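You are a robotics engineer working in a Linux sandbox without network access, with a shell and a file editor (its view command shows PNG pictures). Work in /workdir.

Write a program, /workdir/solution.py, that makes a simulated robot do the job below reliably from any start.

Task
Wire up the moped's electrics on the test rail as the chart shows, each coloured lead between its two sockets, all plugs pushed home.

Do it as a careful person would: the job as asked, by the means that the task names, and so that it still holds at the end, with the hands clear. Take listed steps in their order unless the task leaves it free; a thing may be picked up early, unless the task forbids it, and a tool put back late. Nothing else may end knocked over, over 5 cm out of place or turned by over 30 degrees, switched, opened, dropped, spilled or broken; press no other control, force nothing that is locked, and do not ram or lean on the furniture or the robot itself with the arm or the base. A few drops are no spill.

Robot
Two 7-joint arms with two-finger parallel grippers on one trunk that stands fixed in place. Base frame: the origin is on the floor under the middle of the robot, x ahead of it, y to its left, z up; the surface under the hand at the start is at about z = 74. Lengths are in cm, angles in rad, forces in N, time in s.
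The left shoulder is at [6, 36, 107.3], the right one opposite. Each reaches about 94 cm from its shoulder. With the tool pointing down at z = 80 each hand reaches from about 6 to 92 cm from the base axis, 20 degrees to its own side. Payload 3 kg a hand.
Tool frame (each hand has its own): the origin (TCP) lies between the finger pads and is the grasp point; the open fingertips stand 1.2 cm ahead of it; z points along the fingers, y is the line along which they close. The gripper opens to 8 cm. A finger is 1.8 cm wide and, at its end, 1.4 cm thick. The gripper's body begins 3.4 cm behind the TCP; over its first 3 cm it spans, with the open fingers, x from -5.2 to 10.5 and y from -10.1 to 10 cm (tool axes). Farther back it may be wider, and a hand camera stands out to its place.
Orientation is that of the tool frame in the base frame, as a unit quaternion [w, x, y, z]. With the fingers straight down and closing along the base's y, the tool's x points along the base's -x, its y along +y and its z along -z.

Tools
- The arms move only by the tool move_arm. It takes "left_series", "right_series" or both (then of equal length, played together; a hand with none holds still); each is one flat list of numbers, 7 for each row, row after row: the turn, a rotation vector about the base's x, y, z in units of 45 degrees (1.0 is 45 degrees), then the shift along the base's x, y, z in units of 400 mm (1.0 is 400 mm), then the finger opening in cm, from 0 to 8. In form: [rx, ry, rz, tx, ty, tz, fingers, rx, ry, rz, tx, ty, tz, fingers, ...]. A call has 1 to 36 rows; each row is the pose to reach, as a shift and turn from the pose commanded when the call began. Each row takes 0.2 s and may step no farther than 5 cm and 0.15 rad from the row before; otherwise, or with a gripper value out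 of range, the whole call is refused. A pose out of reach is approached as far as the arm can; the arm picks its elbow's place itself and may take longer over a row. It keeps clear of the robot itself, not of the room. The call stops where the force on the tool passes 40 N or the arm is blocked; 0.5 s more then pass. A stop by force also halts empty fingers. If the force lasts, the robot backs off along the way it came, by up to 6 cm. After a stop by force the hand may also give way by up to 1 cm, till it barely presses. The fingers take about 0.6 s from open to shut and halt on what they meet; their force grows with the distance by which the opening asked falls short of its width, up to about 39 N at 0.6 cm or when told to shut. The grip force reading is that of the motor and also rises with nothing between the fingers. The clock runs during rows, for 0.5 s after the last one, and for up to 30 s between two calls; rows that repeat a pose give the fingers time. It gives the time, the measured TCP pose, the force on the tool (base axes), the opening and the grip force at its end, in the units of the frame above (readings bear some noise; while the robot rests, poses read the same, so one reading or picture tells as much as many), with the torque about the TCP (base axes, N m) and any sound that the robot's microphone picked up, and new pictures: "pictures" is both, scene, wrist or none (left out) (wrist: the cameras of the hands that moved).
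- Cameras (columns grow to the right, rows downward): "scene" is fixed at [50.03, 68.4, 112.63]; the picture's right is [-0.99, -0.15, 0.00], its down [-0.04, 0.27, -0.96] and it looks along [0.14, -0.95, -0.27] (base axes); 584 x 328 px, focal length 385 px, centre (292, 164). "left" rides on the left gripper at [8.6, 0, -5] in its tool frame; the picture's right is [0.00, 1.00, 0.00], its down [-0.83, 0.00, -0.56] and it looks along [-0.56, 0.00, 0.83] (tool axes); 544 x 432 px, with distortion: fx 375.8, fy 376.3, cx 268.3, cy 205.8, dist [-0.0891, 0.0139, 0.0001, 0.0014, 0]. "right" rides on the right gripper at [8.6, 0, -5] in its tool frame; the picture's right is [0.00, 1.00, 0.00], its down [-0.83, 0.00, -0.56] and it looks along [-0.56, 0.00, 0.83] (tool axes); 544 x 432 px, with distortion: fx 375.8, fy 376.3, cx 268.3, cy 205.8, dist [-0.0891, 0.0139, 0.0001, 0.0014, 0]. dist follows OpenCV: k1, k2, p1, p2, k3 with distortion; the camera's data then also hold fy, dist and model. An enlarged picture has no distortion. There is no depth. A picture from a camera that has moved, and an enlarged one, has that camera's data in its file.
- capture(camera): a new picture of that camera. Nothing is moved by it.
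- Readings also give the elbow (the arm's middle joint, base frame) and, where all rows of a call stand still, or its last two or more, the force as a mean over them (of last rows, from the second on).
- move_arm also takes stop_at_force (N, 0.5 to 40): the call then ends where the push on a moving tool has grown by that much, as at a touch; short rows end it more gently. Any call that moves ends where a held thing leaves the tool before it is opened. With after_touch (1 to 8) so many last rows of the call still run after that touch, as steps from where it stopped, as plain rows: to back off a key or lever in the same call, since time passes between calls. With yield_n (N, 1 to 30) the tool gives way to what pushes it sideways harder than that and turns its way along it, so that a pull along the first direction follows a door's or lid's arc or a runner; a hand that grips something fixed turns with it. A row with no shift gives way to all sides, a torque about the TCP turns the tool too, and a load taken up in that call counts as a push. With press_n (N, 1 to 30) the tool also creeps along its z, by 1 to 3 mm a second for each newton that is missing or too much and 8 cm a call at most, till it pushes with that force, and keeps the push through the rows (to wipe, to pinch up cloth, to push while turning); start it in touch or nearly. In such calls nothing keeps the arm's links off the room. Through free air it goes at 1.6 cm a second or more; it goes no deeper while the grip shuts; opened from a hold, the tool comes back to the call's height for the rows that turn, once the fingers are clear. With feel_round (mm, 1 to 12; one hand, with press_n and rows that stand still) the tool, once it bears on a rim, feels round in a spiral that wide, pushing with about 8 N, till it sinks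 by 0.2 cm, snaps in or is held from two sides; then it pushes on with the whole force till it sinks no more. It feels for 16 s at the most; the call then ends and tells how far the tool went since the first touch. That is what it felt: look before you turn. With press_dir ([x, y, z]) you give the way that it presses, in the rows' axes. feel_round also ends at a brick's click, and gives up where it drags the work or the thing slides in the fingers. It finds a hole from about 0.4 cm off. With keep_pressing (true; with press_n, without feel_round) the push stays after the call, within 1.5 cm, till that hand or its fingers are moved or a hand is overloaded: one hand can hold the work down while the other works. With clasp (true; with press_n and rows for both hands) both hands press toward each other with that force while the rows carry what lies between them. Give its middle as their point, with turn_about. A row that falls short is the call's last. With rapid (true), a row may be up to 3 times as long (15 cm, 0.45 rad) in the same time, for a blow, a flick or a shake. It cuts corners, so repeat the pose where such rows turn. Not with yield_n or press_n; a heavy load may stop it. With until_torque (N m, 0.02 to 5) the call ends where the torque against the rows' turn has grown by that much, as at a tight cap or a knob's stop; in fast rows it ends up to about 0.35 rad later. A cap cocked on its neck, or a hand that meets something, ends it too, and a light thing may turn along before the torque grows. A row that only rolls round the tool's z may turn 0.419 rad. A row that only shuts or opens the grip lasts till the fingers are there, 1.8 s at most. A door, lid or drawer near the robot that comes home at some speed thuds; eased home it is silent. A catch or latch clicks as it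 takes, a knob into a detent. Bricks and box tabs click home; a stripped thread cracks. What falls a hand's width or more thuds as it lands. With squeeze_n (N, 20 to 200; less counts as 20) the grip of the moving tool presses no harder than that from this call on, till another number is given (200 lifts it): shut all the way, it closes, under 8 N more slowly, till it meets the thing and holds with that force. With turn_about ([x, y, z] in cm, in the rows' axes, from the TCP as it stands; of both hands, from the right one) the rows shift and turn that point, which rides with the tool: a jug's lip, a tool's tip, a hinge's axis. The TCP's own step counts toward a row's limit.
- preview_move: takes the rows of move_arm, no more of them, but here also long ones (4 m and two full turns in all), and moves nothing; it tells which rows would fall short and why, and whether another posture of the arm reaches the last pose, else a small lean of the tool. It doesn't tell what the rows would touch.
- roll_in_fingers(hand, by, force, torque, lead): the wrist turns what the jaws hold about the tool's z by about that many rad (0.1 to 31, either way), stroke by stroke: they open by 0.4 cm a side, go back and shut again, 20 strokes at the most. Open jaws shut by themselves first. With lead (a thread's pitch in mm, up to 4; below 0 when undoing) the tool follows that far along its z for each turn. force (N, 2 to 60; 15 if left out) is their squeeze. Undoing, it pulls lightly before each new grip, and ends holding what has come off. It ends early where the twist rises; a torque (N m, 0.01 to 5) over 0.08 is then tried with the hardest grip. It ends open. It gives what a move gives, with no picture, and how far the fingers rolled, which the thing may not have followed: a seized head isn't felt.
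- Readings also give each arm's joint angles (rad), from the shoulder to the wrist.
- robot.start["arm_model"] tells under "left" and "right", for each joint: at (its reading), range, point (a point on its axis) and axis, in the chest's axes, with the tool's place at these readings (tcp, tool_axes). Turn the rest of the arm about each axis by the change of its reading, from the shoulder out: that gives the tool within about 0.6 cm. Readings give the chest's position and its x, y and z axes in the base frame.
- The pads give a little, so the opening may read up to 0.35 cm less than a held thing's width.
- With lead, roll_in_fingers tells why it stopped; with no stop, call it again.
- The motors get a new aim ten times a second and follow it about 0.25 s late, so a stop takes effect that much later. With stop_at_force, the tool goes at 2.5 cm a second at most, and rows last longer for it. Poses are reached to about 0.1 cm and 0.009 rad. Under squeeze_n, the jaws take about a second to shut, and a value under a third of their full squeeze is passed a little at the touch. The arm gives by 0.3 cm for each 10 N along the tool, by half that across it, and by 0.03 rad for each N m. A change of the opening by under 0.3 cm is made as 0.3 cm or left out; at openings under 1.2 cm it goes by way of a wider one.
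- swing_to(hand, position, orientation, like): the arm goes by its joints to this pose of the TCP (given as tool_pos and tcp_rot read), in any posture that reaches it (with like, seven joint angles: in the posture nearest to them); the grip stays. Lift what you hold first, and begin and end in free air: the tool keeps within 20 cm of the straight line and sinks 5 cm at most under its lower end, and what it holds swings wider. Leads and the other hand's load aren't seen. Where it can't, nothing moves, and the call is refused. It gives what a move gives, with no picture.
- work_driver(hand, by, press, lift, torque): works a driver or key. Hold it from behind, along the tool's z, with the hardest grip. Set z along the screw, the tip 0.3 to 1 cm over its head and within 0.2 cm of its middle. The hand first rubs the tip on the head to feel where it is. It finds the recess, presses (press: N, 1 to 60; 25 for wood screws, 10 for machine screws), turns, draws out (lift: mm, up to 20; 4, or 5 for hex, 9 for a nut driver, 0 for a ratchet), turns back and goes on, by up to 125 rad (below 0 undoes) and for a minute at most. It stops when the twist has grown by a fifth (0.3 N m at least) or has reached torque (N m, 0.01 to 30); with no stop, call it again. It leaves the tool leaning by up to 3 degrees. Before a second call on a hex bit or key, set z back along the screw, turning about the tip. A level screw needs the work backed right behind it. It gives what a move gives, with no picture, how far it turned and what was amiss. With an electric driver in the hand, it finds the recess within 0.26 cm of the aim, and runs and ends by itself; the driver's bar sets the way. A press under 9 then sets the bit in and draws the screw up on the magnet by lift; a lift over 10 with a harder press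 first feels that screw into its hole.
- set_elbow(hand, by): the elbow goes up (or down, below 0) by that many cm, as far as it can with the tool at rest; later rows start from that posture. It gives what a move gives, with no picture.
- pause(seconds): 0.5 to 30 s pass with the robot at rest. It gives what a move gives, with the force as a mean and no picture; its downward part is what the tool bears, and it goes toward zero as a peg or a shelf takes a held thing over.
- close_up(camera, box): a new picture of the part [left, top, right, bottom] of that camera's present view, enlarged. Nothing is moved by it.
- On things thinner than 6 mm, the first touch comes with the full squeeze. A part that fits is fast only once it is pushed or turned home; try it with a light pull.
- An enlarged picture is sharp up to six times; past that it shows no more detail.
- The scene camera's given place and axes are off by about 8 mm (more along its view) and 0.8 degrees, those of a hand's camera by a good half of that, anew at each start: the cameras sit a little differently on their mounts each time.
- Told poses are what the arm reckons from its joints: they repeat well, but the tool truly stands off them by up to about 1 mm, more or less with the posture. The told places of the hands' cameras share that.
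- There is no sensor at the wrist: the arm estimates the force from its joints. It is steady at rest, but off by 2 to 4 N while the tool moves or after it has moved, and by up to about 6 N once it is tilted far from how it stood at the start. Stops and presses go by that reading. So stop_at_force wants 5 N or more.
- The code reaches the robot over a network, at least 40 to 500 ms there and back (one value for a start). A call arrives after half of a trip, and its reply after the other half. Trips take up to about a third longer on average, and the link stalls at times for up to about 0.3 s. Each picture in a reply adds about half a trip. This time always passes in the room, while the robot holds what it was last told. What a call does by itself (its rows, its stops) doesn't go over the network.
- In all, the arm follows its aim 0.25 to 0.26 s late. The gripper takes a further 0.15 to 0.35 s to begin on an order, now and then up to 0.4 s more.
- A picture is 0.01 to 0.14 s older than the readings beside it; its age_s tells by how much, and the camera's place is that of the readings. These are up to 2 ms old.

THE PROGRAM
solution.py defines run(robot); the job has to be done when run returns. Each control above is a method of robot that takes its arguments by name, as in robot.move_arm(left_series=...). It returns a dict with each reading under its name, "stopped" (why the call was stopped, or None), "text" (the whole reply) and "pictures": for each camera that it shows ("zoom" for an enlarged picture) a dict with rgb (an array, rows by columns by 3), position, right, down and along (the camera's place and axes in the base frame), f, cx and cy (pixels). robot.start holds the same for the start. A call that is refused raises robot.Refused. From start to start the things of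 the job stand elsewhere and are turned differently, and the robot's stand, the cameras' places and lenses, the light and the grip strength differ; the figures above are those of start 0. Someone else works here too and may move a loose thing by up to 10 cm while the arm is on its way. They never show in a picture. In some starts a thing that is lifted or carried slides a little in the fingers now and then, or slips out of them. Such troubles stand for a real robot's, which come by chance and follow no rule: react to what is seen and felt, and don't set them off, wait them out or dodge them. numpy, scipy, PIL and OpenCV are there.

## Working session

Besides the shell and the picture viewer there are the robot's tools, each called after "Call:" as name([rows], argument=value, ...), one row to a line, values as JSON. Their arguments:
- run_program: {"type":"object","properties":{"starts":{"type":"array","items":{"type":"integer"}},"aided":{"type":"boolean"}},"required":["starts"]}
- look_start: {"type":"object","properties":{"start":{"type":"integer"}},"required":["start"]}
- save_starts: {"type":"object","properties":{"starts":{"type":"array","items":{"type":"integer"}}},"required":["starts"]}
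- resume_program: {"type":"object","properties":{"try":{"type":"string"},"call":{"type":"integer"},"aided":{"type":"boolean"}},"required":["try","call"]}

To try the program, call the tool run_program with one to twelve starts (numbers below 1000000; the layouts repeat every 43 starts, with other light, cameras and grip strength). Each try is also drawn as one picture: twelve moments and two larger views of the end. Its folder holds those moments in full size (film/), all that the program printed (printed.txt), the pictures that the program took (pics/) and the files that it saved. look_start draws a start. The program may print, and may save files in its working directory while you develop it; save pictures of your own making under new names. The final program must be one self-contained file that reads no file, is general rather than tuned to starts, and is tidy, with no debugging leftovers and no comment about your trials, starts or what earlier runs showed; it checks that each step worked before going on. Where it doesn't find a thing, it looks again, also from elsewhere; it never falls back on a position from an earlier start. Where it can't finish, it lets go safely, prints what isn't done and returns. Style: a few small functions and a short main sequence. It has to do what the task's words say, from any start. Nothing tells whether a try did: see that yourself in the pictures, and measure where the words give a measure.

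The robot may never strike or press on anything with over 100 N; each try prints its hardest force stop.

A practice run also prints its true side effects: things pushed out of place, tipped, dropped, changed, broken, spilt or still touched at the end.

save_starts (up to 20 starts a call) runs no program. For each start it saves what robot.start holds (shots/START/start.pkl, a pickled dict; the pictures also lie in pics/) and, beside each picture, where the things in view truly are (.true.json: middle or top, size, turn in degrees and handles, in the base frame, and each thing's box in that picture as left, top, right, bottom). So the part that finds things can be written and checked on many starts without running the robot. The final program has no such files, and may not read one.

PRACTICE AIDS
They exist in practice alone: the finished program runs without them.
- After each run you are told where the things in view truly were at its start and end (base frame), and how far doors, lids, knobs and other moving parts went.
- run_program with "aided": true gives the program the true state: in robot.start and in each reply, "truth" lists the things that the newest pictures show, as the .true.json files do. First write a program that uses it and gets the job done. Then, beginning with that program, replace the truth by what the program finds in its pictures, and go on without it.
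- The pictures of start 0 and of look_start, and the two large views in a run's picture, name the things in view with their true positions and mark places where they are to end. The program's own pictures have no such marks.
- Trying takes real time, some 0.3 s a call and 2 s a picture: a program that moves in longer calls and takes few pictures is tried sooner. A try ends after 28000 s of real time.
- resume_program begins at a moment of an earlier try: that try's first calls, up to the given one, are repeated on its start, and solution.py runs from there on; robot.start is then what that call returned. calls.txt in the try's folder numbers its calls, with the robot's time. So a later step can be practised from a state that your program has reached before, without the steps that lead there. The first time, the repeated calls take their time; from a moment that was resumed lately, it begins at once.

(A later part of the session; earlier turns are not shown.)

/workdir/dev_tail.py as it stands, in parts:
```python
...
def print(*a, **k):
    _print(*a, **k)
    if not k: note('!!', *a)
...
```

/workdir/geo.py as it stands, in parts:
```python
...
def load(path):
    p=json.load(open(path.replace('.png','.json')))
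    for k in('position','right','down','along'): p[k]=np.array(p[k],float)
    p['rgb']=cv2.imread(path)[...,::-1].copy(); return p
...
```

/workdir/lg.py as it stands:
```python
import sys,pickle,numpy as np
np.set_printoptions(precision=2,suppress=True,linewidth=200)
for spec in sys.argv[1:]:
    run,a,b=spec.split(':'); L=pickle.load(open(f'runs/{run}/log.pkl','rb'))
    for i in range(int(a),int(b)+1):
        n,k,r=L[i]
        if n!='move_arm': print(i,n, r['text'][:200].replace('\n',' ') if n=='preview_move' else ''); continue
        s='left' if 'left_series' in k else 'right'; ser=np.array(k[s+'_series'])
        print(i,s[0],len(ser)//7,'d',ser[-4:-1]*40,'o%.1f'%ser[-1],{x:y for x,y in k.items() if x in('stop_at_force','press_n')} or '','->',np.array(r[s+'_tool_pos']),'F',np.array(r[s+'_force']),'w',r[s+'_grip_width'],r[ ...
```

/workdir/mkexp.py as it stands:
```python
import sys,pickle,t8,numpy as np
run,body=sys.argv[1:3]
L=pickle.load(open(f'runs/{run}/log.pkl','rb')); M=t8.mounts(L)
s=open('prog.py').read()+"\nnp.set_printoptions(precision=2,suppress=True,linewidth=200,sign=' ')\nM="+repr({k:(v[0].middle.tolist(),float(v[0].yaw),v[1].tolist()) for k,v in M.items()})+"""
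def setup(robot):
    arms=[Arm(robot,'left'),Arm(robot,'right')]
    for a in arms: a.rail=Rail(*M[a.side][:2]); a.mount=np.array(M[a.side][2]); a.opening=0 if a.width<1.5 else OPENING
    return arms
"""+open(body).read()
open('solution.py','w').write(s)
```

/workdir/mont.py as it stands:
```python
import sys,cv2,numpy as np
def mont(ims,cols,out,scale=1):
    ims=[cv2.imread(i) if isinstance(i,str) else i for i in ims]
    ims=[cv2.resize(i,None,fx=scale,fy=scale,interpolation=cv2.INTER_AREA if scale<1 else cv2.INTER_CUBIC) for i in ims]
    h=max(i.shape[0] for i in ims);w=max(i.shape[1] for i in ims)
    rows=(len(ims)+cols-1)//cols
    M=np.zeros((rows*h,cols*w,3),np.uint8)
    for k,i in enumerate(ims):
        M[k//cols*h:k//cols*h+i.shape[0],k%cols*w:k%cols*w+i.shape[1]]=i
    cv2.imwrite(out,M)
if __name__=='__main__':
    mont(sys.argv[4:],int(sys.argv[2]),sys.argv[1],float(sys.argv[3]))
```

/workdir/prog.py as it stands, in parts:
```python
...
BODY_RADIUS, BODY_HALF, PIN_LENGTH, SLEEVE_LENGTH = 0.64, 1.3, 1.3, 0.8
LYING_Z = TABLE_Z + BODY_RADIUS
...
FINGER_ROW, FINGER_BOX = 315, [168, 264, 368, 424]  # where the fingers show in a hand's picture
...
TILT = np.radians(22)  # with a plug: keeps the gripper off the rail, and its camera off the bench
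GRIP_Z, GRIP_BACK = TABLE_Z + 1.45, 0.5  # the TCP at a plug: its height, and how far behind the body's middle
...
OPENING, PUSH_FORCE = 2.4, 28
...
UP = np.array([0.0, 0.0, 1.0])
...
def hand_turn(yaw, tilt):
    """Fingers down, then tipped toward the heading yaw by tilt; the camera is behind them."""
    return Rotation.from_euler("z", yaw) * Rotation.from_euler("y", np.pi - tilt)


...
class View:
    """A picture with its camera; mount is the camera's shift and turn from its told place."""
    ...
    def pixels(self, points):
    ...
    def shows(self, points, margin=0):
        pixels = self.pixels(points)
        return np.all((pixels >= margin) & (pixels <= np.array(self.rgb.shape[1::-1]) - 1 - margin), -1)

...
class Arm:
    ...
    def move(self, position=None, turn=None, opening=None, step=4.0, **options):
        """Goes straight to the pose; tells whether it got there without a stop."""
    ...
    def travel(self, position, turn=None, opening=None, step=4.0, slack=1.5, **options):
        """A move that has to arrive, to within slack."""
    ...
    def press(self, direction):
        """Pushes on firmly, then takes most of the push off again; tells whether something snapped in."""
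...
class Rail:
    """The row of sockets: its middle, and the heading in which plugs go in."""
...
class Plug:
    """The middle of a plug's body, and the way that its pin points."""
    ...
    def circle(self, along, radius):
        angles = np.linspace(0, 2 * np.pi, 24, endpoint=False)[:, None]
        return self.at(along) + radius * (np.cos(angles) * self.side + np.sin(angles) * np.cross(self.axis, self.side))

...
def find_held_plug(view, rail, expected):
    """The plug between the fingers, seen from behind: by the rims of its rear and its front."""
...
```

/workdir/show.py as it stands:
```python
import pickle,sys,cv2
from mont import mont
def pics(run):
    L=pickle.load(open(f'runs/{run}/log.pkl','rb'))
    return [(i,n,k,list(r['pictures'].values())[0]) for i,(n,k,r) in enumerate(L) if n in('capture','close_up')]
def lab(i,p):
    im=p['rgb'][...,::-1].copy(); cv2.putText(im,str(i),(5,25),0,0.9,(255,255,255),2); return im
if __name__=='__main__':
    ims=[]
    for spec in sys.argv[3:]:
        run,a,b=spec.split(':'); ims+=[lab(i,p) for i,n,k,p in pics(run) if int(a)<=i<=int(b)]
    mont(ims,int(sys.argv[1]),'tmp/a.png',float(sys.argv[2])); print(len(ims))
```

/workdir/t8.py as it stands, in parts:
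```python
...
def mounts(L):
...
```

```bash
cd /workdir; python3 sm.py 015 | cut -c1-1900; rm -f tmp/a.png; python3 bv.py 4 0.7 015_start3:2:18
```

```text
015_start1 |0 B 0@-10 unclear tow20 |1 B 0@28 held(p-0.5 m0.87 x0.29 z-0.25) NOSNAP gap0=0.70 held(p2.8 m0.71 x0.29 z-0.37) NOSNAP gap0=0.54 held(p2.8 m0.93 x0.29 z-0.19) |2 B 1@-100 |3 Y! tow20 |4 W 6@10 |5 W 8@-37 |6 R 9@-7 unclear tow5 |7 R 9@-36 unclear tow20 |8 G 5@22 |9 G 3@34 |10 Y 2@-5 |11 Y 4@-117 |12 R tow6 |13 R 9@-19 |14 R 7@76 held(p3.5 m0.90 x-0.1 z0.03) NOSNAP gap7=0.48 gap7=0.10 gap7=0.10 <505 All ten plugs are home.> [505 848s] end cpu 42
015_start10 |0 B 1@-7 NOSNAP gap1=0.44 NOSNAP held(p-10.3 m0.67 x-0.02 z-0.37) <77 the blue plug sits badly in the fingers> |1 B 0@-15 |2 B 1@-99 |3 Y! tow20 |4 W 6@17 |5 W 8@-36 unclear tow5 |6 W 8@-70 |7 G! tow23 |8 R 9@-8 |9 R 7@90 |10 G! tow20 |11 G 5@-34 |12 G 3@104 held(p1.0 m0.92 x0.48 z-0.18) |13 Y 2@-19 NOSNAP gap2=0.56 |14 Y 4@-109 <501 All ten plugs are home.> [501 847s] end cpu 41
015_start12 |0 Y! tow20 |1 G 5@-23 |2 G 3@42 |3 B 1@-0 |4 B 0@13 |5 Y 2@-35 |6 Y 4@-124 |7 R! tow20 |8 W 6@31 |9 W 8@-48 |10 R 9@9 |11 R 7@111 <388 All ten plugs are home.> [388 680s] end cpu 31
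015_start3 |0 R! tow18 |1 W 6@-27 |2 W 8@-59 |3 G! tow20 |4 G 3@44 NOSNAP gap3=0.40 |5 G 5@-101 |6 B 0@28 |7 B 1@-30 |8 Y 2@-71 unclear <268 no free place to take the yellow lead by> |9 Y 2@-71 m0.74 unclear <277 no free place to take the yellow lead by> |10 Y <286 no free place to take the yellow lead by> |11 Y 2@-71 unclear <295 no free place to take the yellow lead by> |12 Y 2@-71 m0.74 unclear <304 no free place to take the yellow lead by> |13 R 9@-54 unclear tow19 |14 R 9@54 unclear tow15 |15 R tow20 |16 R 9@-11 unclear tow12 <384 the red lead is not where it was> |17 R 9@-11 unclear tow12 <399 the red lead is not where it was> |18 Y tow12 |19 Y 2@68 m0.71 unclear tow10 |20 Y 2@151 m0.65 unclear tow13 |21 Y tow18 |22 Y 4@-33 unclear tow5 |23 R <516 no free place to take the red lead by> |24 R 9@102 unclear <524 no free place to take the red lead by> |25 R 9@102 m0.74 unclear <532 no free place to take the red lead by> |26 R <540 no free place to take the red lead by> |27 R 9@102 unclear <548 no free place to take the red lead by> |28 Y 2@15 m0.68 unclear tow9 <561 the yellow lead is not where it was> |29 Y tow13 <576 the yellow lead is not where it was> |30 Y 2@20 m0.54 unclear <586 no free place to take the yellow lead by> |31 Y 2@15 m0.67 unclear tow9 <599 the yellow lead is not where it was> |32 Y tow11 <615 the yellow lead is not where it was> |33 R 9@103 m0.71 unclear <625 no free place to take the red lead by> |34 R <633 no free place to take the red lead by> |35 R 9@102 m0.72 unclear <641 no free place to take the red lead by> |36 R 9@102 m0.73 unclear <649 no free place to take the red lead by> |37 R <657 no free place to take the red lead by> |38 Y 2@15 m0.64 <670 the yellow plug is not where it was> |39 Y 4@-9 m0.52 <685 the yellow plug is not where it was>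 |40 Y tow11 <700 the yellow lead is not where it was> |41 Y 2@8 m0.56 unclear tow10 <716 the yell
015_start6 |0 Y! tow20 |1 W 6@15 |2 W 8@-61 STOP:the force on the tool passed its limit at 40 N (the  |3 R 9@-22 |4 R 7@53 |5 G 5@-19 m0.65 unclear tow8 |6 G 3@11 |7 G 5@-115 |8 B 1@-15 |9 B 0@8 |10 Y 2@-64 m0.60 unclear tow7 |11 Y 2@-70 |12 Y 4@-140 <405 All ten plugs are home.> [405 674s] end cpu 34
015_start7 |0 B 0@4 |1 B 1@-34 unclear tow5 |2 B 1@-73 NOSNAP NOSNAP gap1=0.64 held(p2.5 m0.94 x0.76 z-0.1) NOSNAP held(p2.0 m0.87 x0.76 z-0.15) NOSNAP <140 the blue plug did not go into SPARK> |3 B tow5 |4 B 1@-55 unclear tow9 |5 B 1@116 held(p-2.0 m0.73 x-0.19 z0.05) |6 Y! tow20 |7 W 6@17 |8 W 8@-43 |9 R 9@-6 |10 R 7@60 |11 G 5@-4 |12 G 3@37 |13 Y 2@25 <437 the left hand did not get to its place (it fell short)> |14 Y 2@20 <462 the left hand did not get to its place (it fell short)> |15 Y tow20 |16 Y 4@-79 NOSNAP gap4=0.38 |17 Y 2@84 NOSNAP gap2=0.20 NOSNAP gap2=0.18 <608 All ten plugs are home.> [608 1031s] end cpu 49
015_start8 |0 B 0@-30 held(p-2.3 m0.51 x0.4 z-0.23) <54 the blue plug sits badly in the fingers> |1 B 0@7 unclear tow5 |2 B tow20 |3 B 0@51 <124 the left hand did not get to its place (it fell short)> |4 B 0@3 held(p-3.5 m0.59 x0.1 z-0.23) <156 the blue plug sits badly in the fingers> <163 the left hand did not get to its place (it fell short)> |5 R! tow20 |6 G 5@13 held(p2.3 m0.86 x0.6 z-0.36) |7 G 3@58 held(p-1.7 m0.55 x0.5 z-0.28) <241 the green plug sits badly in the fingers> |8 G 3@57 held(p-0.5 m0.48 x0.8 z-0.3) <268 the green plug sits badly in the fingers> |9 G tow5 |10 G 3@15 held(p-2.3 m0.47 x0.3 z-0.24) <316 the green plug sits badly in the fingers> |11 G 3@54 held(p-1.7 m0.69 x0.5 z-0.32) <343 the green plug sits badly in the fingers> |12 Y! tow21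 <358 the fingers came down on something> |13 Y! tow21 |14 W 6@11 |15 W 8@-36 held(p5.3 m0.98 x0.09 z-0.02) NOSNAP gap8=0.40 |16 R 9@22 unclear tow20 |17 R 9@-52 |18 R 7@113 unclear tow15 |19 R 7@94 unclear tow13 |20 R tow5 |21 R 7@108 unclear tow5 |22 R 7@101 unclear tow9 |23 B! tow6 |24 Y 2@32 unclear tow9 |25 Y tow13 |26 Y 2@-16 held(p-1.5 m0.45 x0.5 z-0.24) <714 the yellow plug sits badly in the fingers> |27 Y 2@-13 held(p-1.7 m0.49 x0.4 z-0.23) <741 the yellow plug sits badly in the fingers> |28 G tow6 |29 G 3@21 held(p-2.3 m0.52 x0.5 z-0.26) <790 the green plug sits badly in the fingers> |30 G 3@48 held(p-3.0 m0.59 x0.5 z-0.27) <817 the green plug sits badly in the fingers> |31 G tow9 |32 G 3@-68 unclear tow7 <853 the green lead is not where it was> |33 R tow13 |34 R 7@146 |35 B tow13 |36 B 1@118 m0.74 unclear tow20 |37 B 0@60 m0.65 unclear tow6 |38 B tow9 |39 B 1@-33 held(p-1.0 m0.54 x0.8 z-0.33) <1019 the blue plug sits badly in the fingers> |40 Y tow18 <1030 the left hand did not get to its place (it fell short)> |41 Y 4@-39 noreach <1041 the left hand did not get to its place (it fell short)> |42 Y 4@-39
015_start9 |0 B 0@-9 held(p-1.0 m0.85 x0.19 z-0.37) NOSNAP gap0=0.52 held(p3.3 m0.92 x0.09 z-0.15) |1 B 1@-38 unclear tow5 |2 B 1@-70 |3 R! tow20 |4 G 5@-13 held(p0.7 m0.86 x0.39 z-0.18) |5 G 3@24 held(p3.0 m0.42 x0.29 z-0.07) <200 the green plug sits badly in the fingers> |6 G 3@55 |7 W! tow28 |8 Y 2@16 held(p-0.7 m0.90 x0.19 z-0.37) NOSNAP gap2=0.54 held(p2.8 m0.97 x0.19 z-0.21) |9 Y 4@-52 |10 W 6@-39 held(p-1.7 m0.91 x-0.19 z-0.29) NOSNAP gap6=0.52 NOSNAP gap6=0.72 NOSNAP gap6=0.46 |11 W 8@-35 |12 R 9@19 |13 R 7@117 <517 All ten plugs are home.> [517 826s] end cpu 42
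16
```

View /workdir/tmp/a.png

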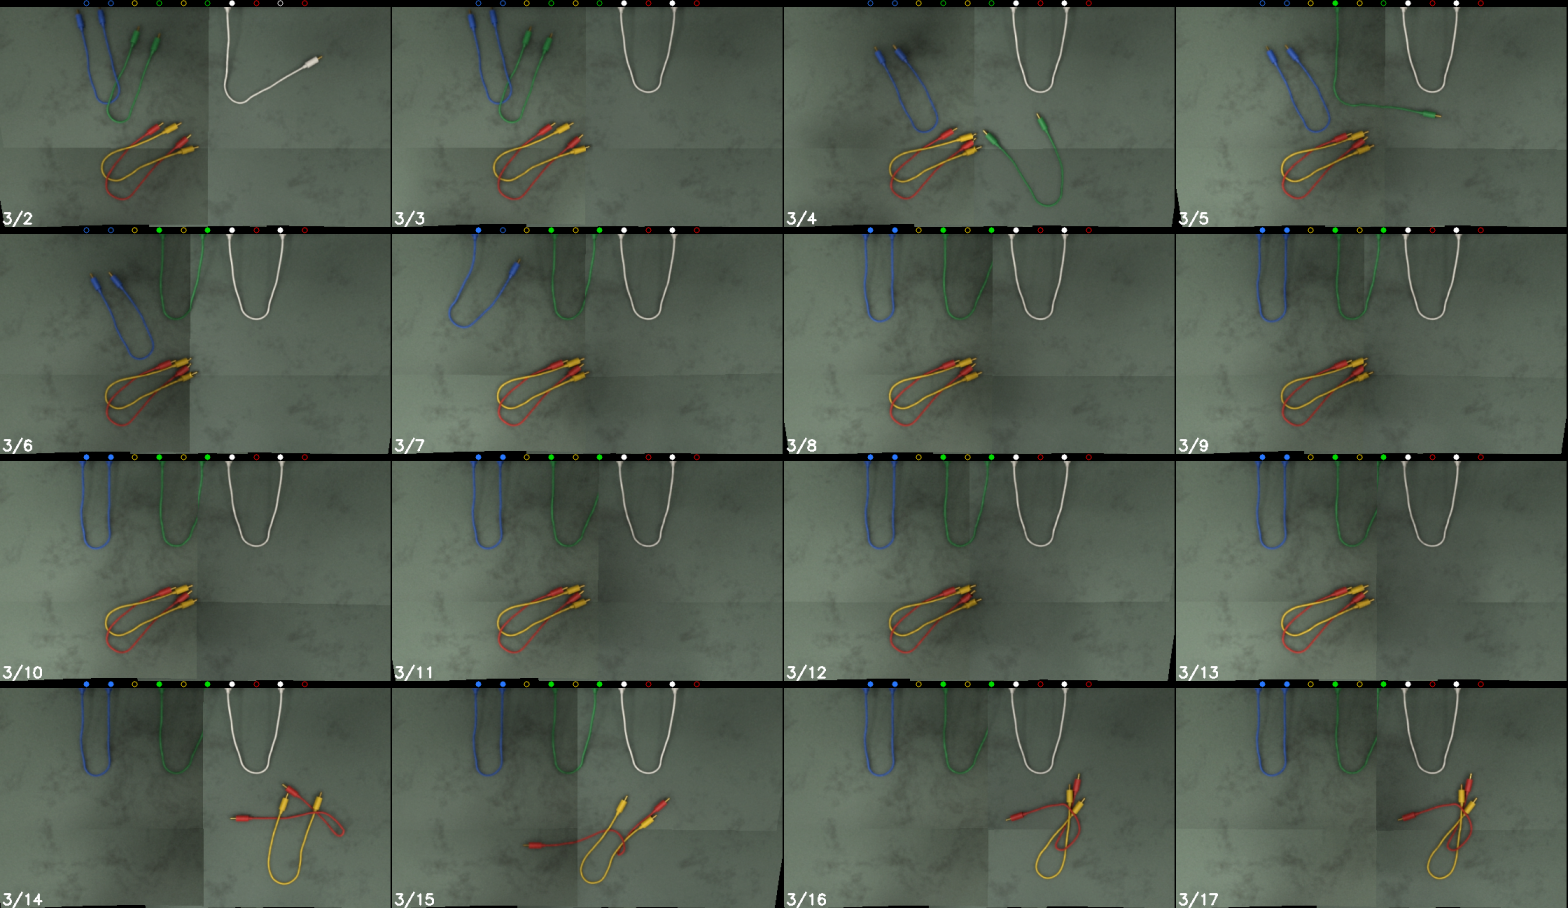

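```bash
cd /workdir && rm -f tmp/a.png; python3 bv.py 4 0.8 015_start3:0:2 015_start3:0:1:m 015_start3:18:24 015_start3:28:29 015_start3:41:43; grep -n -E "step (2[0-3]|4[0-4])" -A6 runs/015_start3/notes.txt | cut -c1-130 | grep -v find_gap | head -70
```

```text
12
136:[451 881s] --- step 20 [0, 1, 3, 5, 6, 8]
137-[451 881s] next_lead  -> (yellow False) 
138-[451 881s] next_plug  -> (yellow(42.7,-5.1,151d,p0.0,m0.65) 2) 
139-[451 881s] plan_grip  -> None 
140-[451 881s] plan_pinch  -> ([29.58 -8.3  75.2 ] -0.55 12.95) 
141-[459 895s] close_on  -> None w 0.17 dz 0.08
142-[464 921s] set_down (left [42.44 18.23 74.4 ] 75.20) -> None 
143:[472 931s] --- step 21 [0, 1, 3, 5, 6, 8]
144-[472 931s] next_lead  -> (yellow False) 
145-[472 931s] plan_pinch  -> ([42.79 16.09 75.2 ] 1.37 18.20) 
146-[480 945s] close_on  -> None w 0.22 dz 0.06
147-[485 968s] set_down (left [31.03 12.55 74.4 ] 75.20) -> None 
148:[495 986s] --- step 22 [0, 1, 3, 5, 6, 8]
149-[495 986s] next_lead  -> (yellow False) 
150-[495 986s] next_plug  -> (yellow(46.4,10.9,-33d,p0.0,m0.88) 4) 
151-[495 986s] plan_grip  -> None 
152-[495 986s] plan_pinch  -> ([42.08 14.13 75.2 ] -0.70 5.00) 
153-[503 1001s] close_on  -> None w 0.22 dz 0.05
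154-[508 1023s] set_down (left [45.7  -1.28 74.4 ] 75.20) -> None 
155:[516 1033s] --- step 23 [0, 1, 3, 5, 6, 8]
156-[516 1033s] next_lead  -> (red False) 
157-[516 1033s] !! Setback: no free place to take the red lead by
158-[524 1046s] --- step 24 [0, 1, 3, 5, 6, 8]
159-[524 1046s] next_lead  -> (red False) 
160-[524 1046s] next_plug  -> (red(60.5,14.0,102d,p0.0,m0.75) 9) 
161-[524 1046s] plan_grip  -> None 
--
232:[695 1328s] --- step 40 [0, 1, 3, 5, 6, 8]
233-[695 1328s] next_lead  -> (yellow False) 
234-[695 1328s] plan_pinch  -> ([49.54  9.89 75.2 ] -1.06 11.15) 
235-[700 1337s] !! Setback: the yellow lead is not where it was
236:[711 1360s] --- step 41 [0, 1, 3, 5, 6, 8]
237-[711 1360s] next_lead  -> (yellow False) 
238-[711 1360s] next_plug  -> (yellow(60.8,5.0,8d,p0.0,m0.56) 2) 
239-[711 1360s] plan_grip  -> None 
240-[711 1360s] plan_pinch  -> ([56.67 13.92 75.2 ] -1.53 10.25) 
241-[716 1371s] !! Setback: the yellow lead is not where it was
242:[726 1388s] --- step 42 [0, 1, 3, 5, 6, 8]
243-[726 1388s] next_lead  -> (yellow False) 
244-[726 1388s] next_plug  -> (yellow(62.7,1.0,19d,p0.0,m0.58) 2) 
245-[726 1388s] plan_grip  -> None 
246-[726 1388s] plan_pinch  -> ([53.53  8.12 75.2 ] -1.19 12.20) 
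247-[731 1400s] !! Setback: the yellow lead is not where it was
248:[741 1416s] --- step 43 [0, 1, 3, 5, 6, 8]
249-[741 1416s] next_lead  -> (red False) 
250-[741 1416s] next_plug  -> (red(60.3,13.8,102d,p0.0,m0.70) 9) 
251-[741 1416s] plan_grip  -> None 
252-[741 1416s] !! Setback: no free place to take the red lead by
253:[749 1426s] --- step 44 [0, 1, 3, 5, 6, 8]
```

View /workdir/tmp/a.png

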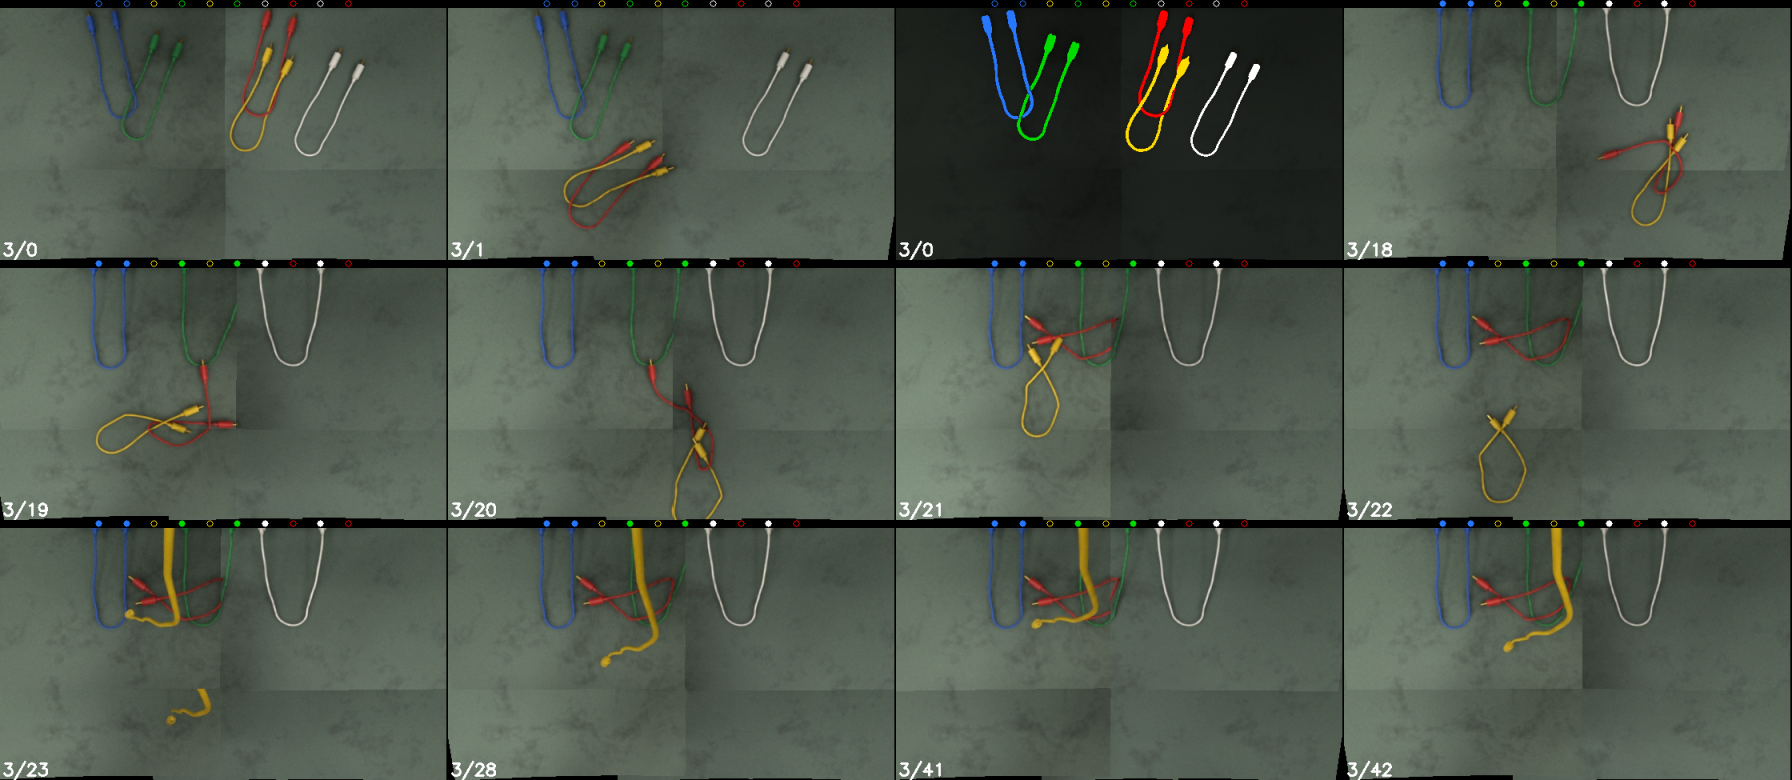

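```bash
cd /workdir && rm -f tmp/a.png; python3 - <<'E'
import pickle,cv2,numpy as np
from mont import mont
from show import pics,lab
P={i:p for i,n,k,p in pics('015_start3')}
ks=sorted(P); print([k for k in ks if 24<k<50],[k for k in ks if 495<k<520])
B=pickle.load(open('runs/015_start3/bench.pkl','rb'))
from prog import *
ims=[]
for p,m in B[0][1]:
    v=View(p,m); q=v.pixels(np.array([55,-5,74.4]))
    if v.shows(np.array([55,-5,74.4]),40):
        x,y=q.astype(int); ims.append(cv2.resize(np.clip(p['rgb'][max(y-56,0):y+56,max(x-70,0):x+70,::-1]*1.5,0,255).astype(np.uint8),(544,432),interpolation=cv2.INTER_CUBIC))
ims=ims[:2]
for k in [k for k in ks if 36<k<44][:1]+[k for k in ks if 495<k<516][:4]: ims.append(cv2.resize(lab(k,P[k]),(544,432)))
f=cv2.imread('runs/015_start3/film.png'); print(f.shape)
mont(ims,4,'tmp/a.png',0.8)
E
python3 lg.py 015_start3:497:512 | cut -c1-150; ls runs/015_start3/film
```

```text
[25, 27, 29, 31, 33, 35, 40] [499, 509, 511, 513, 515, 517, 519]
(1000, 1280, 3)
497 l 6 d [ -1.14   1.45 -15.95] o2.4  -> [42.09 14.16 92.01] F [-0.3 -0.2  2.5] w 2.37 0.1   
498 l 3 d [-0.   -0.01 -9.8 ] o2.4  -> [42.05 14.16 82.21] F [-0.8 -0.6  1.6] w 2.37 0.0   
499 capture 
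500 l 1 d [-0.05 -0.09 -3.  ] o2.4  -> [42.02 14.04 79.22] F [-0.5 -0.5  1.1] w 2.37 0.0   
501 l 7 d [-0.    0.   -4.01] o2.4 {'stop_at_force': 8} -> [42.07 14.07 75.26] F [-0.6 -1.6  1.5] w 2.36 0.0   
502 l 1 d [0. 0. 0.] o0.0  -> [42.06 14.09 75.25] F [-1.1  0.8  4.1] w 0.22 31.9   
503 l 2 d [-3.2  2.4  2. ] o0.0 {'stop_at_force': 12} -> [38.87 16.44 77.2 ] F [ 0.4 -1.8  0.9] w 0.22 32.4   
504 l 10 d [  6.86 -17.72   4.8 ] o0.0 {'stop_at_force': 12} -> [45.7  -1.29 81.96] F [0.4 0.3 0.2] w 0.22 32.1   
505 l 7 d [ 0.   0.  -6.4] o0.0 {'stop_at_force': 8} -> [45.67 -1.27 75.58] F [ 0.4 -1.2  0.8] w 0.22 31.8   
506 l 1 d [0. 0. 0.] o4.5  -> [45.68 -1.26 75.59] F [ 0.6 -1.1  0.8] w 4.49 0.1   
507 l 5 d [ 0.   0.  16.4] o4.5 {'stop_at_force': 12} -> [45.67 -1.28 92.03] F [-0.9 -0.7 -0.5] w 4.49 0.0   
508 l 7 d [12.55 17.14 15.97] o2.4  -> [ 58.19  15.87 107.99] F [ 0.9 -0.3  1. ] w 2.39 0.1   
509 capture 
510 l 4 d [-14.98   0.03  -0.01] o2.4  -> [ 43.31  15.89 107.99] F [1.1 0.8 0.9] w 2.39 0.0   
511 capture 
512 r 9 d [12.16 31.89 -0.  ] o2.4  -> [ 58.1  -14.16 107.97] F [-1.2 -0.3 -0.6] w 2.42 0.0   
00_0s.png
01_35s.png
02_92s.png
03_136s.png
04_228s.png
05_317s.png
06_488s.png
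07_674s.png
08_858s.png
09_1012s.png
10_1248s.png
11_1451s.png
```

View /workdir/tmp/a.png

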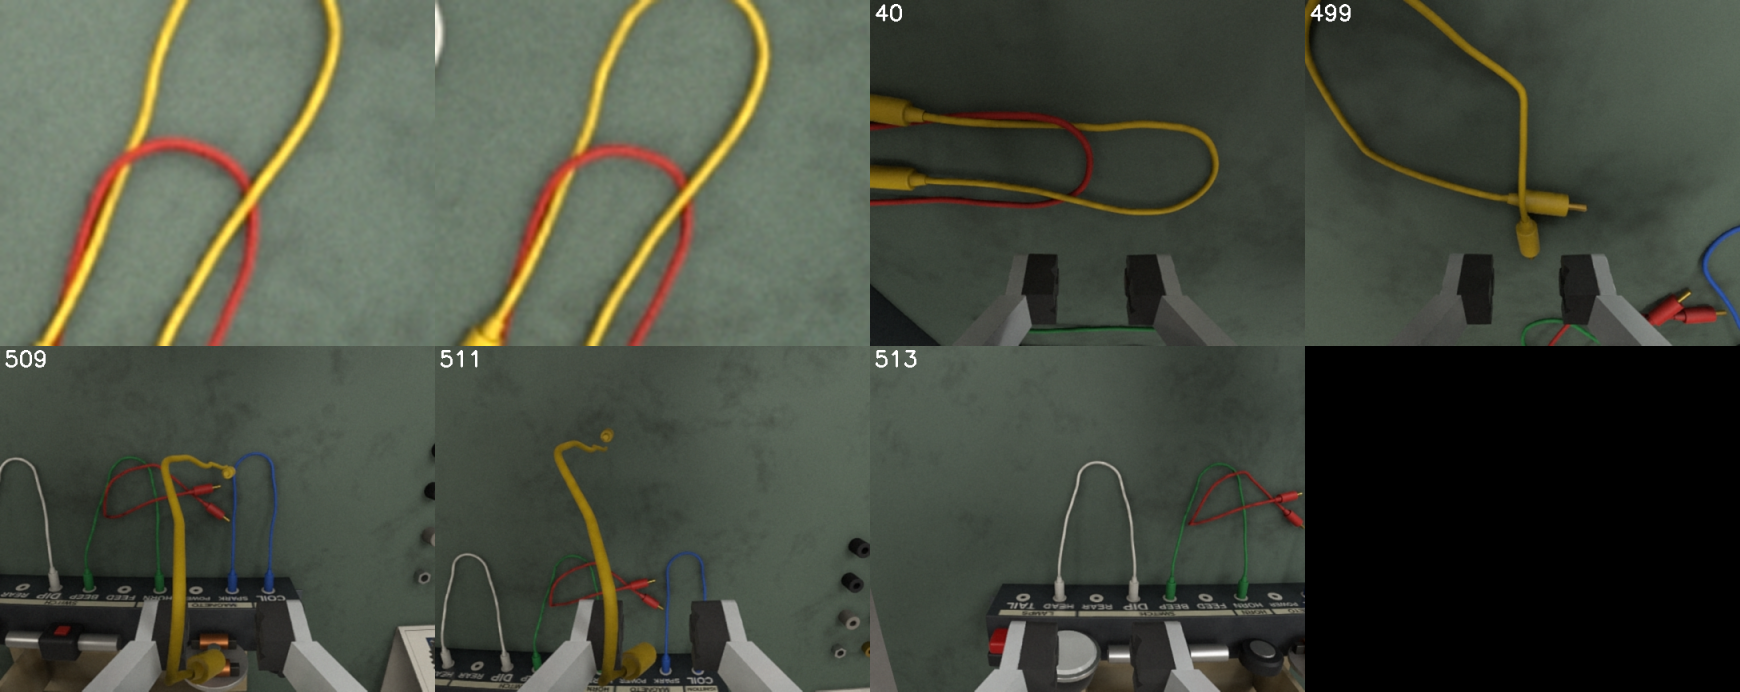

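View /workdir/runs/015_start3/film/10_1248s.png

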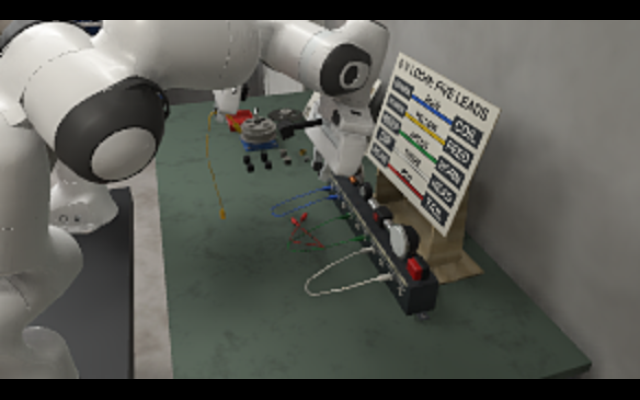

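```bash
cd /workdir && rm -f tmp/a.png; cat > t15.py <<'E'
from prog import *
import pickle,t8,glob,sys
from mont import mont
from show import lab
np.set_printoptions(precision=2,suppress=True,linewidth=200,sign=' ')
ims=[]
for spec in sys.argv[2:]:
    run,idx=spec.split(':'); L=pickle.load(open(f'runs/{run}/log.pkl','rb')); M=t8.mounts(L); print(run,{s:M[s][1]*[1,1,1,57,57,57] for s in M})
    for a in map(int,idx.split(',')):
        i=max(i for i,(n,k,r) in enumerate(L[:a+1]) if n=='close_up' and k['box']==FINGER_BOX); n,k,r=L[i]
        s=k['camera']; rail=Rail(M[s][0].middle,M[s][0].yaw); v=View(r['pictures']['zoom'],M[s][1]); P=np.array(L[i-1][2][s+'_tool_pos'])
        e=Plug('x',P+GRIP_BACK*rail.inward-(GRIP_Z-LYING_Z)*UP,rail.yaw); p=find_held_plug(v,rail,e)
        print(i,s,p.centre-e.centre,round(np.degrees(p.pitch),1),round(p.match,2),L[i-1][2][s+'_grip_width'])
        im=np.clip(lab(i,r['pictures']['zoom'])*1.8,0,255).astype(np.uint8)
        for q in v.pixels(np.r_[p.circle(-1.3,.64),p.circle(1.3,.64)[2:11]]): cv2.circle(im,tuple(q.round().astype(int)),2,(255,0,255),-1)
        ims.append(im[:,90:450])
mont(ims,int(sys.argv[1]),'tmp/a.png',0.85)
E
python3 t15.py 5 015_start8:54,156,241,268,714,741,215 015_start9:200,60 015_start10:77; J=1 python3 lg.py 015_start8:112:120 015_start8:156:163 015_start8:1024:1041| cut -c1-170
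```

```text
015_start8 {'left': array([ 0.09, -0.96,  1.33, -0.52,  0.45, -0.25]), 'right': array([ 0.21, -0.12, -0.13, -0.71,  0.06, -0.03])}
48 left [ 0.4   0.12 -0.23] -2.3 0.51 1.15
146 left [ 0.1   0.04 -0.23] -3.5 0.59 1.15
235 left [ 0.5   0.11 -0.28] -1.7 0.55 1.18
262 left [ 0.8   0.07 -0.3 ] -0.5 0.48 1.15
708 left [ 0.5   0.11 -0.24] -1.5 0.45 1.15
735 left [ 0.4   0.07 -0.23] -1.7 0.49 1.15
206 left [ 0.6   0.09 -0.36] 2.3 0.86 1.13
015_start9 {'left': array([-0.14, -0.32, -1.32, -0.21, -0.11,  0.1 ]), 'right': array([ 0.26,  0.07,  0.09,  0.01,  0.18,  0.03])}
194 left [ 0.29 -0.16 -0.07] 3.0 0.42 1.16
48 left [ 0.19 -0.06 -0.37] -1.0 0.85 1.12
015_start10 {'left': array([ 0.17,  0.24, -0.41,  0.23, -0.42, -0.  ]), 'right': array([ 0.27,  0.16, -0.8 ,  0.37,  0.03, -0.26])}
71 left [-0.02 -0.04 -0.37] -10.3 0.67 1.18
112 capture 
113 l 1 d [ 1.55  2.19 -2.51] o2.4  -> [44.51 30.   79.45] F [ 0.4  0.5 -0.5] w 2.42 0.0   [-1.9 -0.4  2.1  2.8 -0.6 -0.   1.8]
114 l 7 d [-0.01  0.01 -4.  ] o2.4 {'stop_at_force': 8} -> [44.47 30.05 75.47] F [-1.4  1.6  1.5] w 2.42 0.4 STOP  [-2.  -0.6  2.3  2.7 -0.5 -0.2  1.8]
115 l 1 d [0. 0. 0.] o0.0  -> [44.47 30.05 75.47] F [-1.2  2.1  1.2] w 1.15 42.2   [-2.  -0.6  2.3  2.7 -0.5 -0.2  1.8]
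116 l 4 d [0.   0.   6.53] o0.0 {'stop_at_force': 12} -> [44.42 30.05 82.01] F [-1.3 -2.6 -1.3] w 1.15 41.9   [-1.7 -0.4  2.   2.8 -0.5  0.   1.7]
117 l 7 d [ 9.91 -1.77  0.  ] o0.0  -> [54.37 28.31 81.94] F [ 0.  -1.4 -1.1] w 1.15 41.3   [-2.6 -0.4  2.6  2.5 -0.9 -0.2  1. ]
118 l 8 d [15.6   0.15  0.02] o0.0  -> [61.09 28.41 81.88] F [-0.4 -1.2 -2.8] w 1.15 41.8   [-2.3 -0.8  2.2  2.  -1.7 -0.6  2.1]
119 l 1 d [0.   0.   0.12] o0.0 {'stop_at_force': 12} -> [61.07 28.41 82.01] F [-0.8 -1.7 -2.3] w 1.15 42.1   [-2.3 -0.8  2.2  2.  -1.7 -0.6  2.1]
120 l 7 d [-13.34  -2.75   0.  ] o0.0 {'stop_at_force': 12} -> [47.75 25.69 82.07] F [-0.3  0.5 -0.2] w 1.15 42.1   [-2.  -0.5  2.   2.7 -1.1 -0.4  1.4]
156 l 1 d [0. 0. 0.] o4.5  -> [44.48 34.67 87.96] F [-1.4 -0.1 -2.1] w 4.45 0.0   [-1.3 -0.1  1.1  2.8 -1.4 -0.1  1.2]
157 l 1 d [0. 0. 0.] o4.5 {'stop_at_force': 12} -> [44.48 34.67 87.97] F [-1.2  0.2 -2. ] w 4.45 0.1   [-1.3 -0.1  1.1  2.8 -1.4 -0.1  1.2]
158 l 1 d [0. 0. 0.] o6.0  -> [44.48 34.67 87.97] F [-1.5  0.1 -2.2] w 5.94 0.0   [-1.3 -0.1  1.1  2.8 -1.4 -0.1  1.2]
159 l 1 d [0. 0. 0.] o6.0 {'stop_at_force': 12} -> [44.48 34.67 87.97] F [-1.5  0.2 -2.1] w 5.94 0.2   [-1.3 -0.1  1.1  2.8 -1.4 -0.1  1.2]
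160 l 1 d [0. 0. 0.] o8.0  -> [44.48 34.67 87.97] F [-1.3  0.1 -2.1] w 7.96 0.0   [-1.3 -0.1  1.1  2.8 -1.4 -0.1  1.2]
161 l 1 d [0. 0. 0.] o8.0 {'stop_at_force': 12} -> [44.48 34.67 87.96] F [-1.3  0.2 -2.2] w 7.96 0.1   [-1.3 -0.1  1.1  2.8 -1.4 -0.1  1.2]
162 l 1 d [0. 0. 0.] o8.0  -> [44.48 34.67 87.97] F [-1.4  0.1 -2.2] w 7.96 0.0   [-1.3 -0.1  1.1  2.8 -1.4 -0.1  1.2]
163 l 1 d [0. 0. 0.] o4.5  -> [44.48 34.67 87.97] F [-1.3  0.1 -2.1] w 4.45 0.0   [-1.3 -0.1  1.1  2.8 -1.4 -0.1  1.2]
1024 capture 
1025 r 4 d [-14.97  -0.12   0.02] o2.4  -> [ 43.6   -8.22 107.98] F [-0.6  0.4  1.3] w 2.46 0.0   [ 0.3 -0.1  0.3  2.1  0.2  1.4  0.5]
1026 capture 
1027 r 10 d [  2.45 -37.75   0.03] o2.4  -> [ 46.01 -45.98 107.98] F [-0.8  1.8  1.4] w 2.46 0.1   [-0.  -0.4 -0.2  2.5 -0.1  1.1 -0.2]
1028 preview_move every row is in reach
1029 l 10 d [-18.22   1.5   -1.82] o2.4  -> [45.94 15.59 93.47] F [-1.3 -1.2  0.5] w 2.37 0.1   [ 0.7  0.2 -0.1  2.1  2.9 -0.6 -2.2]
1030 l 5 d [12.31  1.92 14.5 ] o2.4  -> [46.03 15.7  93.46] F [-1.2 -1.8  0.1] w 2.37 0.1   [ 0.6  0.2 -0.1  2.1  2.9 -0.6 -2.2]
1031 capture 
1032 l 5 d [-2.78  1.66 14.51] o2.4  -> [45.92 15.7  93.58] F [-1.2 -1.2  0.1] w 2.37 0.1   [ 0.6  0.2 -0.1  2.1  2.9 -0.6 -2.2]
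1033 capture 
1034 r 9 d [12.55 33.5  -0.02] o2.4  -> [ 58.55 -12.35 107.98] F [-1.5  1.2  1.7] w 2.46 0.0   [0.3 0.3 0.1 1.7 0.1 1.5 0.4]
1035 capture 
1036 r 4 d [-15.    -0.21  -0.  ] o2.4  -> [ 43.5  -12.66 107.93] F [-0.1  1.6  2.3] w 2.46 0.0   [ 0.3 -0.2  0.2  2.2  0.2  1.4  0.4]
1037 capture 
1038 r 9 d [  2.46 -33.35   0.05] o2.4  -> [ 46.06 -46.   108.04] F [0.7 2.3 0.6] w 2.46 0.1   [ 0.  -0.4 -0.2  2.5 -0.1  1.1 -0.2]
1039 preview_move left hand would fall short: row 3 (row 3: joint 5, 6 at its end (1 is at the shoulder); short by 8.5 cm and 0.192 rad; another posture of the arm reache
1040 l 9 d [ 0.08 30.3  14.42] o2.4  -> [45.89 16.92 93.95] F [-0.7 -1.5 -0.2] w 2.37 0.0   [ 0.6  0.2 -0.   2.2  2.9 -0.6 -2.2]
1041 l 5 d [12.33  3.86 14.02] o2.4  -> [46.01 16.97 93.97] F [-1.7 -1.8 -0.3] w 2.37 0.0   [ 0.6  0.2 -0.   2.1  2.9 -0.6 -2.2]
```

View /workdir/tmp/a.png

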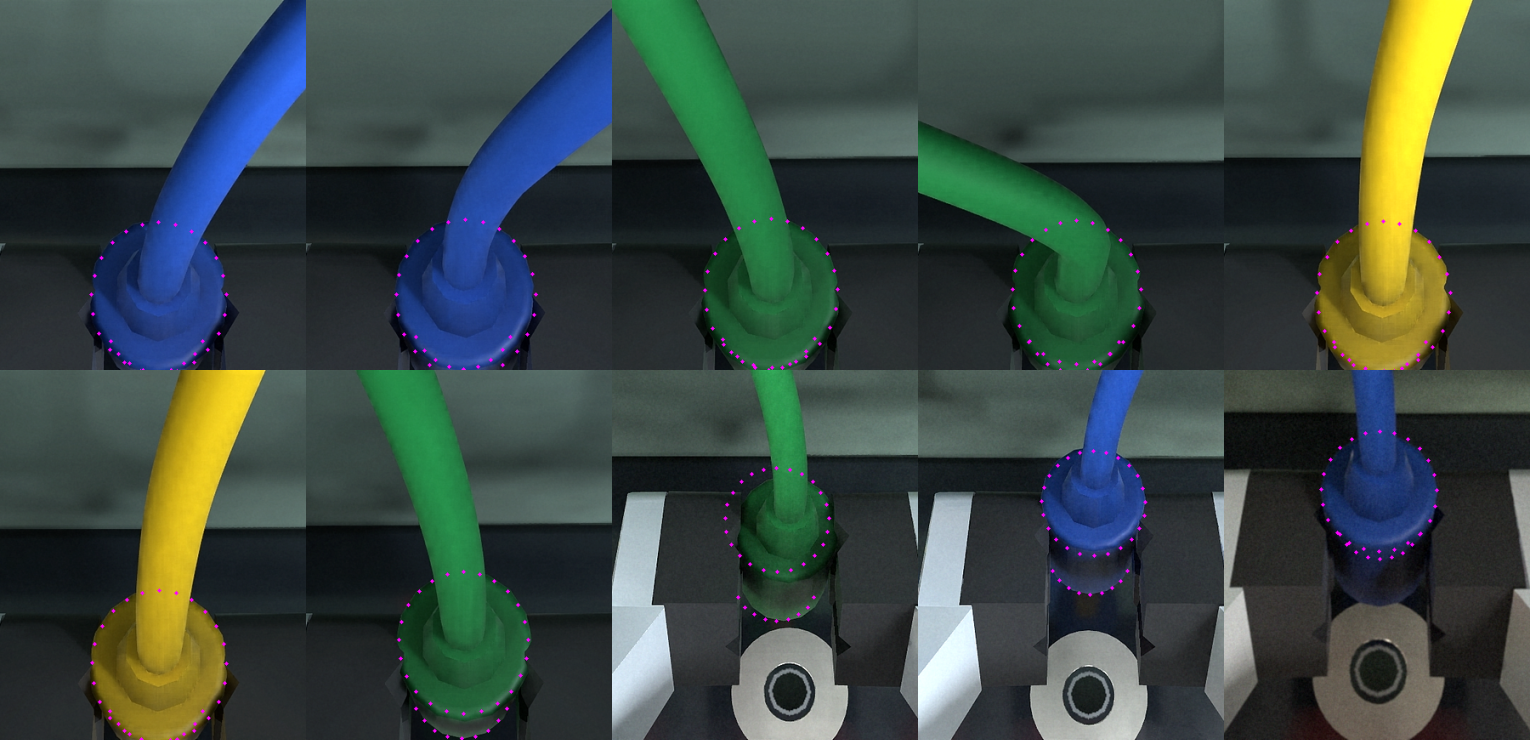

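```bash
cd /workdir && python3 lg.py 012_start0:72:77 | cut -c1-140; cat > tmp/e3.py <<'E'
def run(robot):
    arm=setup(robot)[1]; rail=arm.rail; socket=5; n=rail.inward
    turn=hand_turn(rail.yaw,TILT)
    for h in (0.81,0.35):
      ref=rail.sockets[socket]-(BODY_HALF+GRIP_BACK)*n+h*UP
      for dy,dz,dp,dw in [(0,0,0,0)]+[(s*v,0,0,0) for v in(.08,.16) for s in(1,-1)]+[(0,s*v,0,0) for v in(.08,.16) for s in(1,-1)]+[(0,0,s*3,0) for s in(1,-1)]+[(0,0,0,s*3) for s in(1,-1)]+[(.1,.1,0,0),(-.1,-.1,0,0),(0,0,0,0)]:
        arm.move(opening=OPENING); arm.travel(ref+0.5*UP,turn); arm.travel(ref,turn); arm.move(opening=0)
        p0,q0=arm.position.copy(),arm.turn
        tip0=rail.sockets[socket]+PIN_LENGTH*n; tl=q0.inv().apply(tip0-p0)
        tip=lambda: arm.position+arm.turn.apply(tl)-tip0
        arm.travel(arm.aim-2.3*n,step=0.3); out=tip()
        R=Rotation.from_rotvec(np.radians(-dp)*rail.leftward+np.radians(dw)*UP)*q0
        home=tip0+[0,dy,dz]-R.apply(tl)
        arm.travel(home-1.8*n,R,step=1); t0=tip()
        arm.move(home,step=0.3,stop_at_force=12); t1=tip()
        sn=arm.snapped|arm.press(n); t2=tip()
        print(h,(dy,dz,dp,dw),t0[1:],t1,t2,'snap' if sn else 'NOSNAP',arm.width,end=' ')
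        for k in range(3):
            if sn: break
            arm.move(arm.aim-0.5*n); arm.travel(p0-0.9*n,q0); sn=arm.press(n); print('again',tip(),sn,end=' ')
        print()
        if not sn: return
E
python3 mkexp.py 012_start0 tmp/e3.py
```

```text
72 r 10 d [0. 0. 0.] o0.0 {'press_n': 28} -> [ 72.67 -12.55  78.81] F [-27.1  -4.8   6.9] w 1.16 39.2  snap 
73 r 1 d [-0.6 -0.   0. ] o0.0  -> [ 72.66 -12.56  78.8 ] F [-8.1 -2.   1.9] w 1.16 38.8   
74 r 1 d [0. 0. 0.] o2.4  -> [ 72.65 -12.56  78.8 ] F [-2.8 -0.2  0.7] w 2.38 0.0   
75 r 2 d [-2.23  0.04  5.57] o2.4 {'stop_at_force': 14} -> [ 70.65 -12.49  84.35] F [-1.4 -1.7  0.7] w 2.38 0.0   
76 r 3 d [ 1.07 -0.11  3.58] o2.4  -> [ 71.71 -12.64  87.89] F [-1.6 -1.4 -1.3] w 2.38 0.1   
77 close_up 
```

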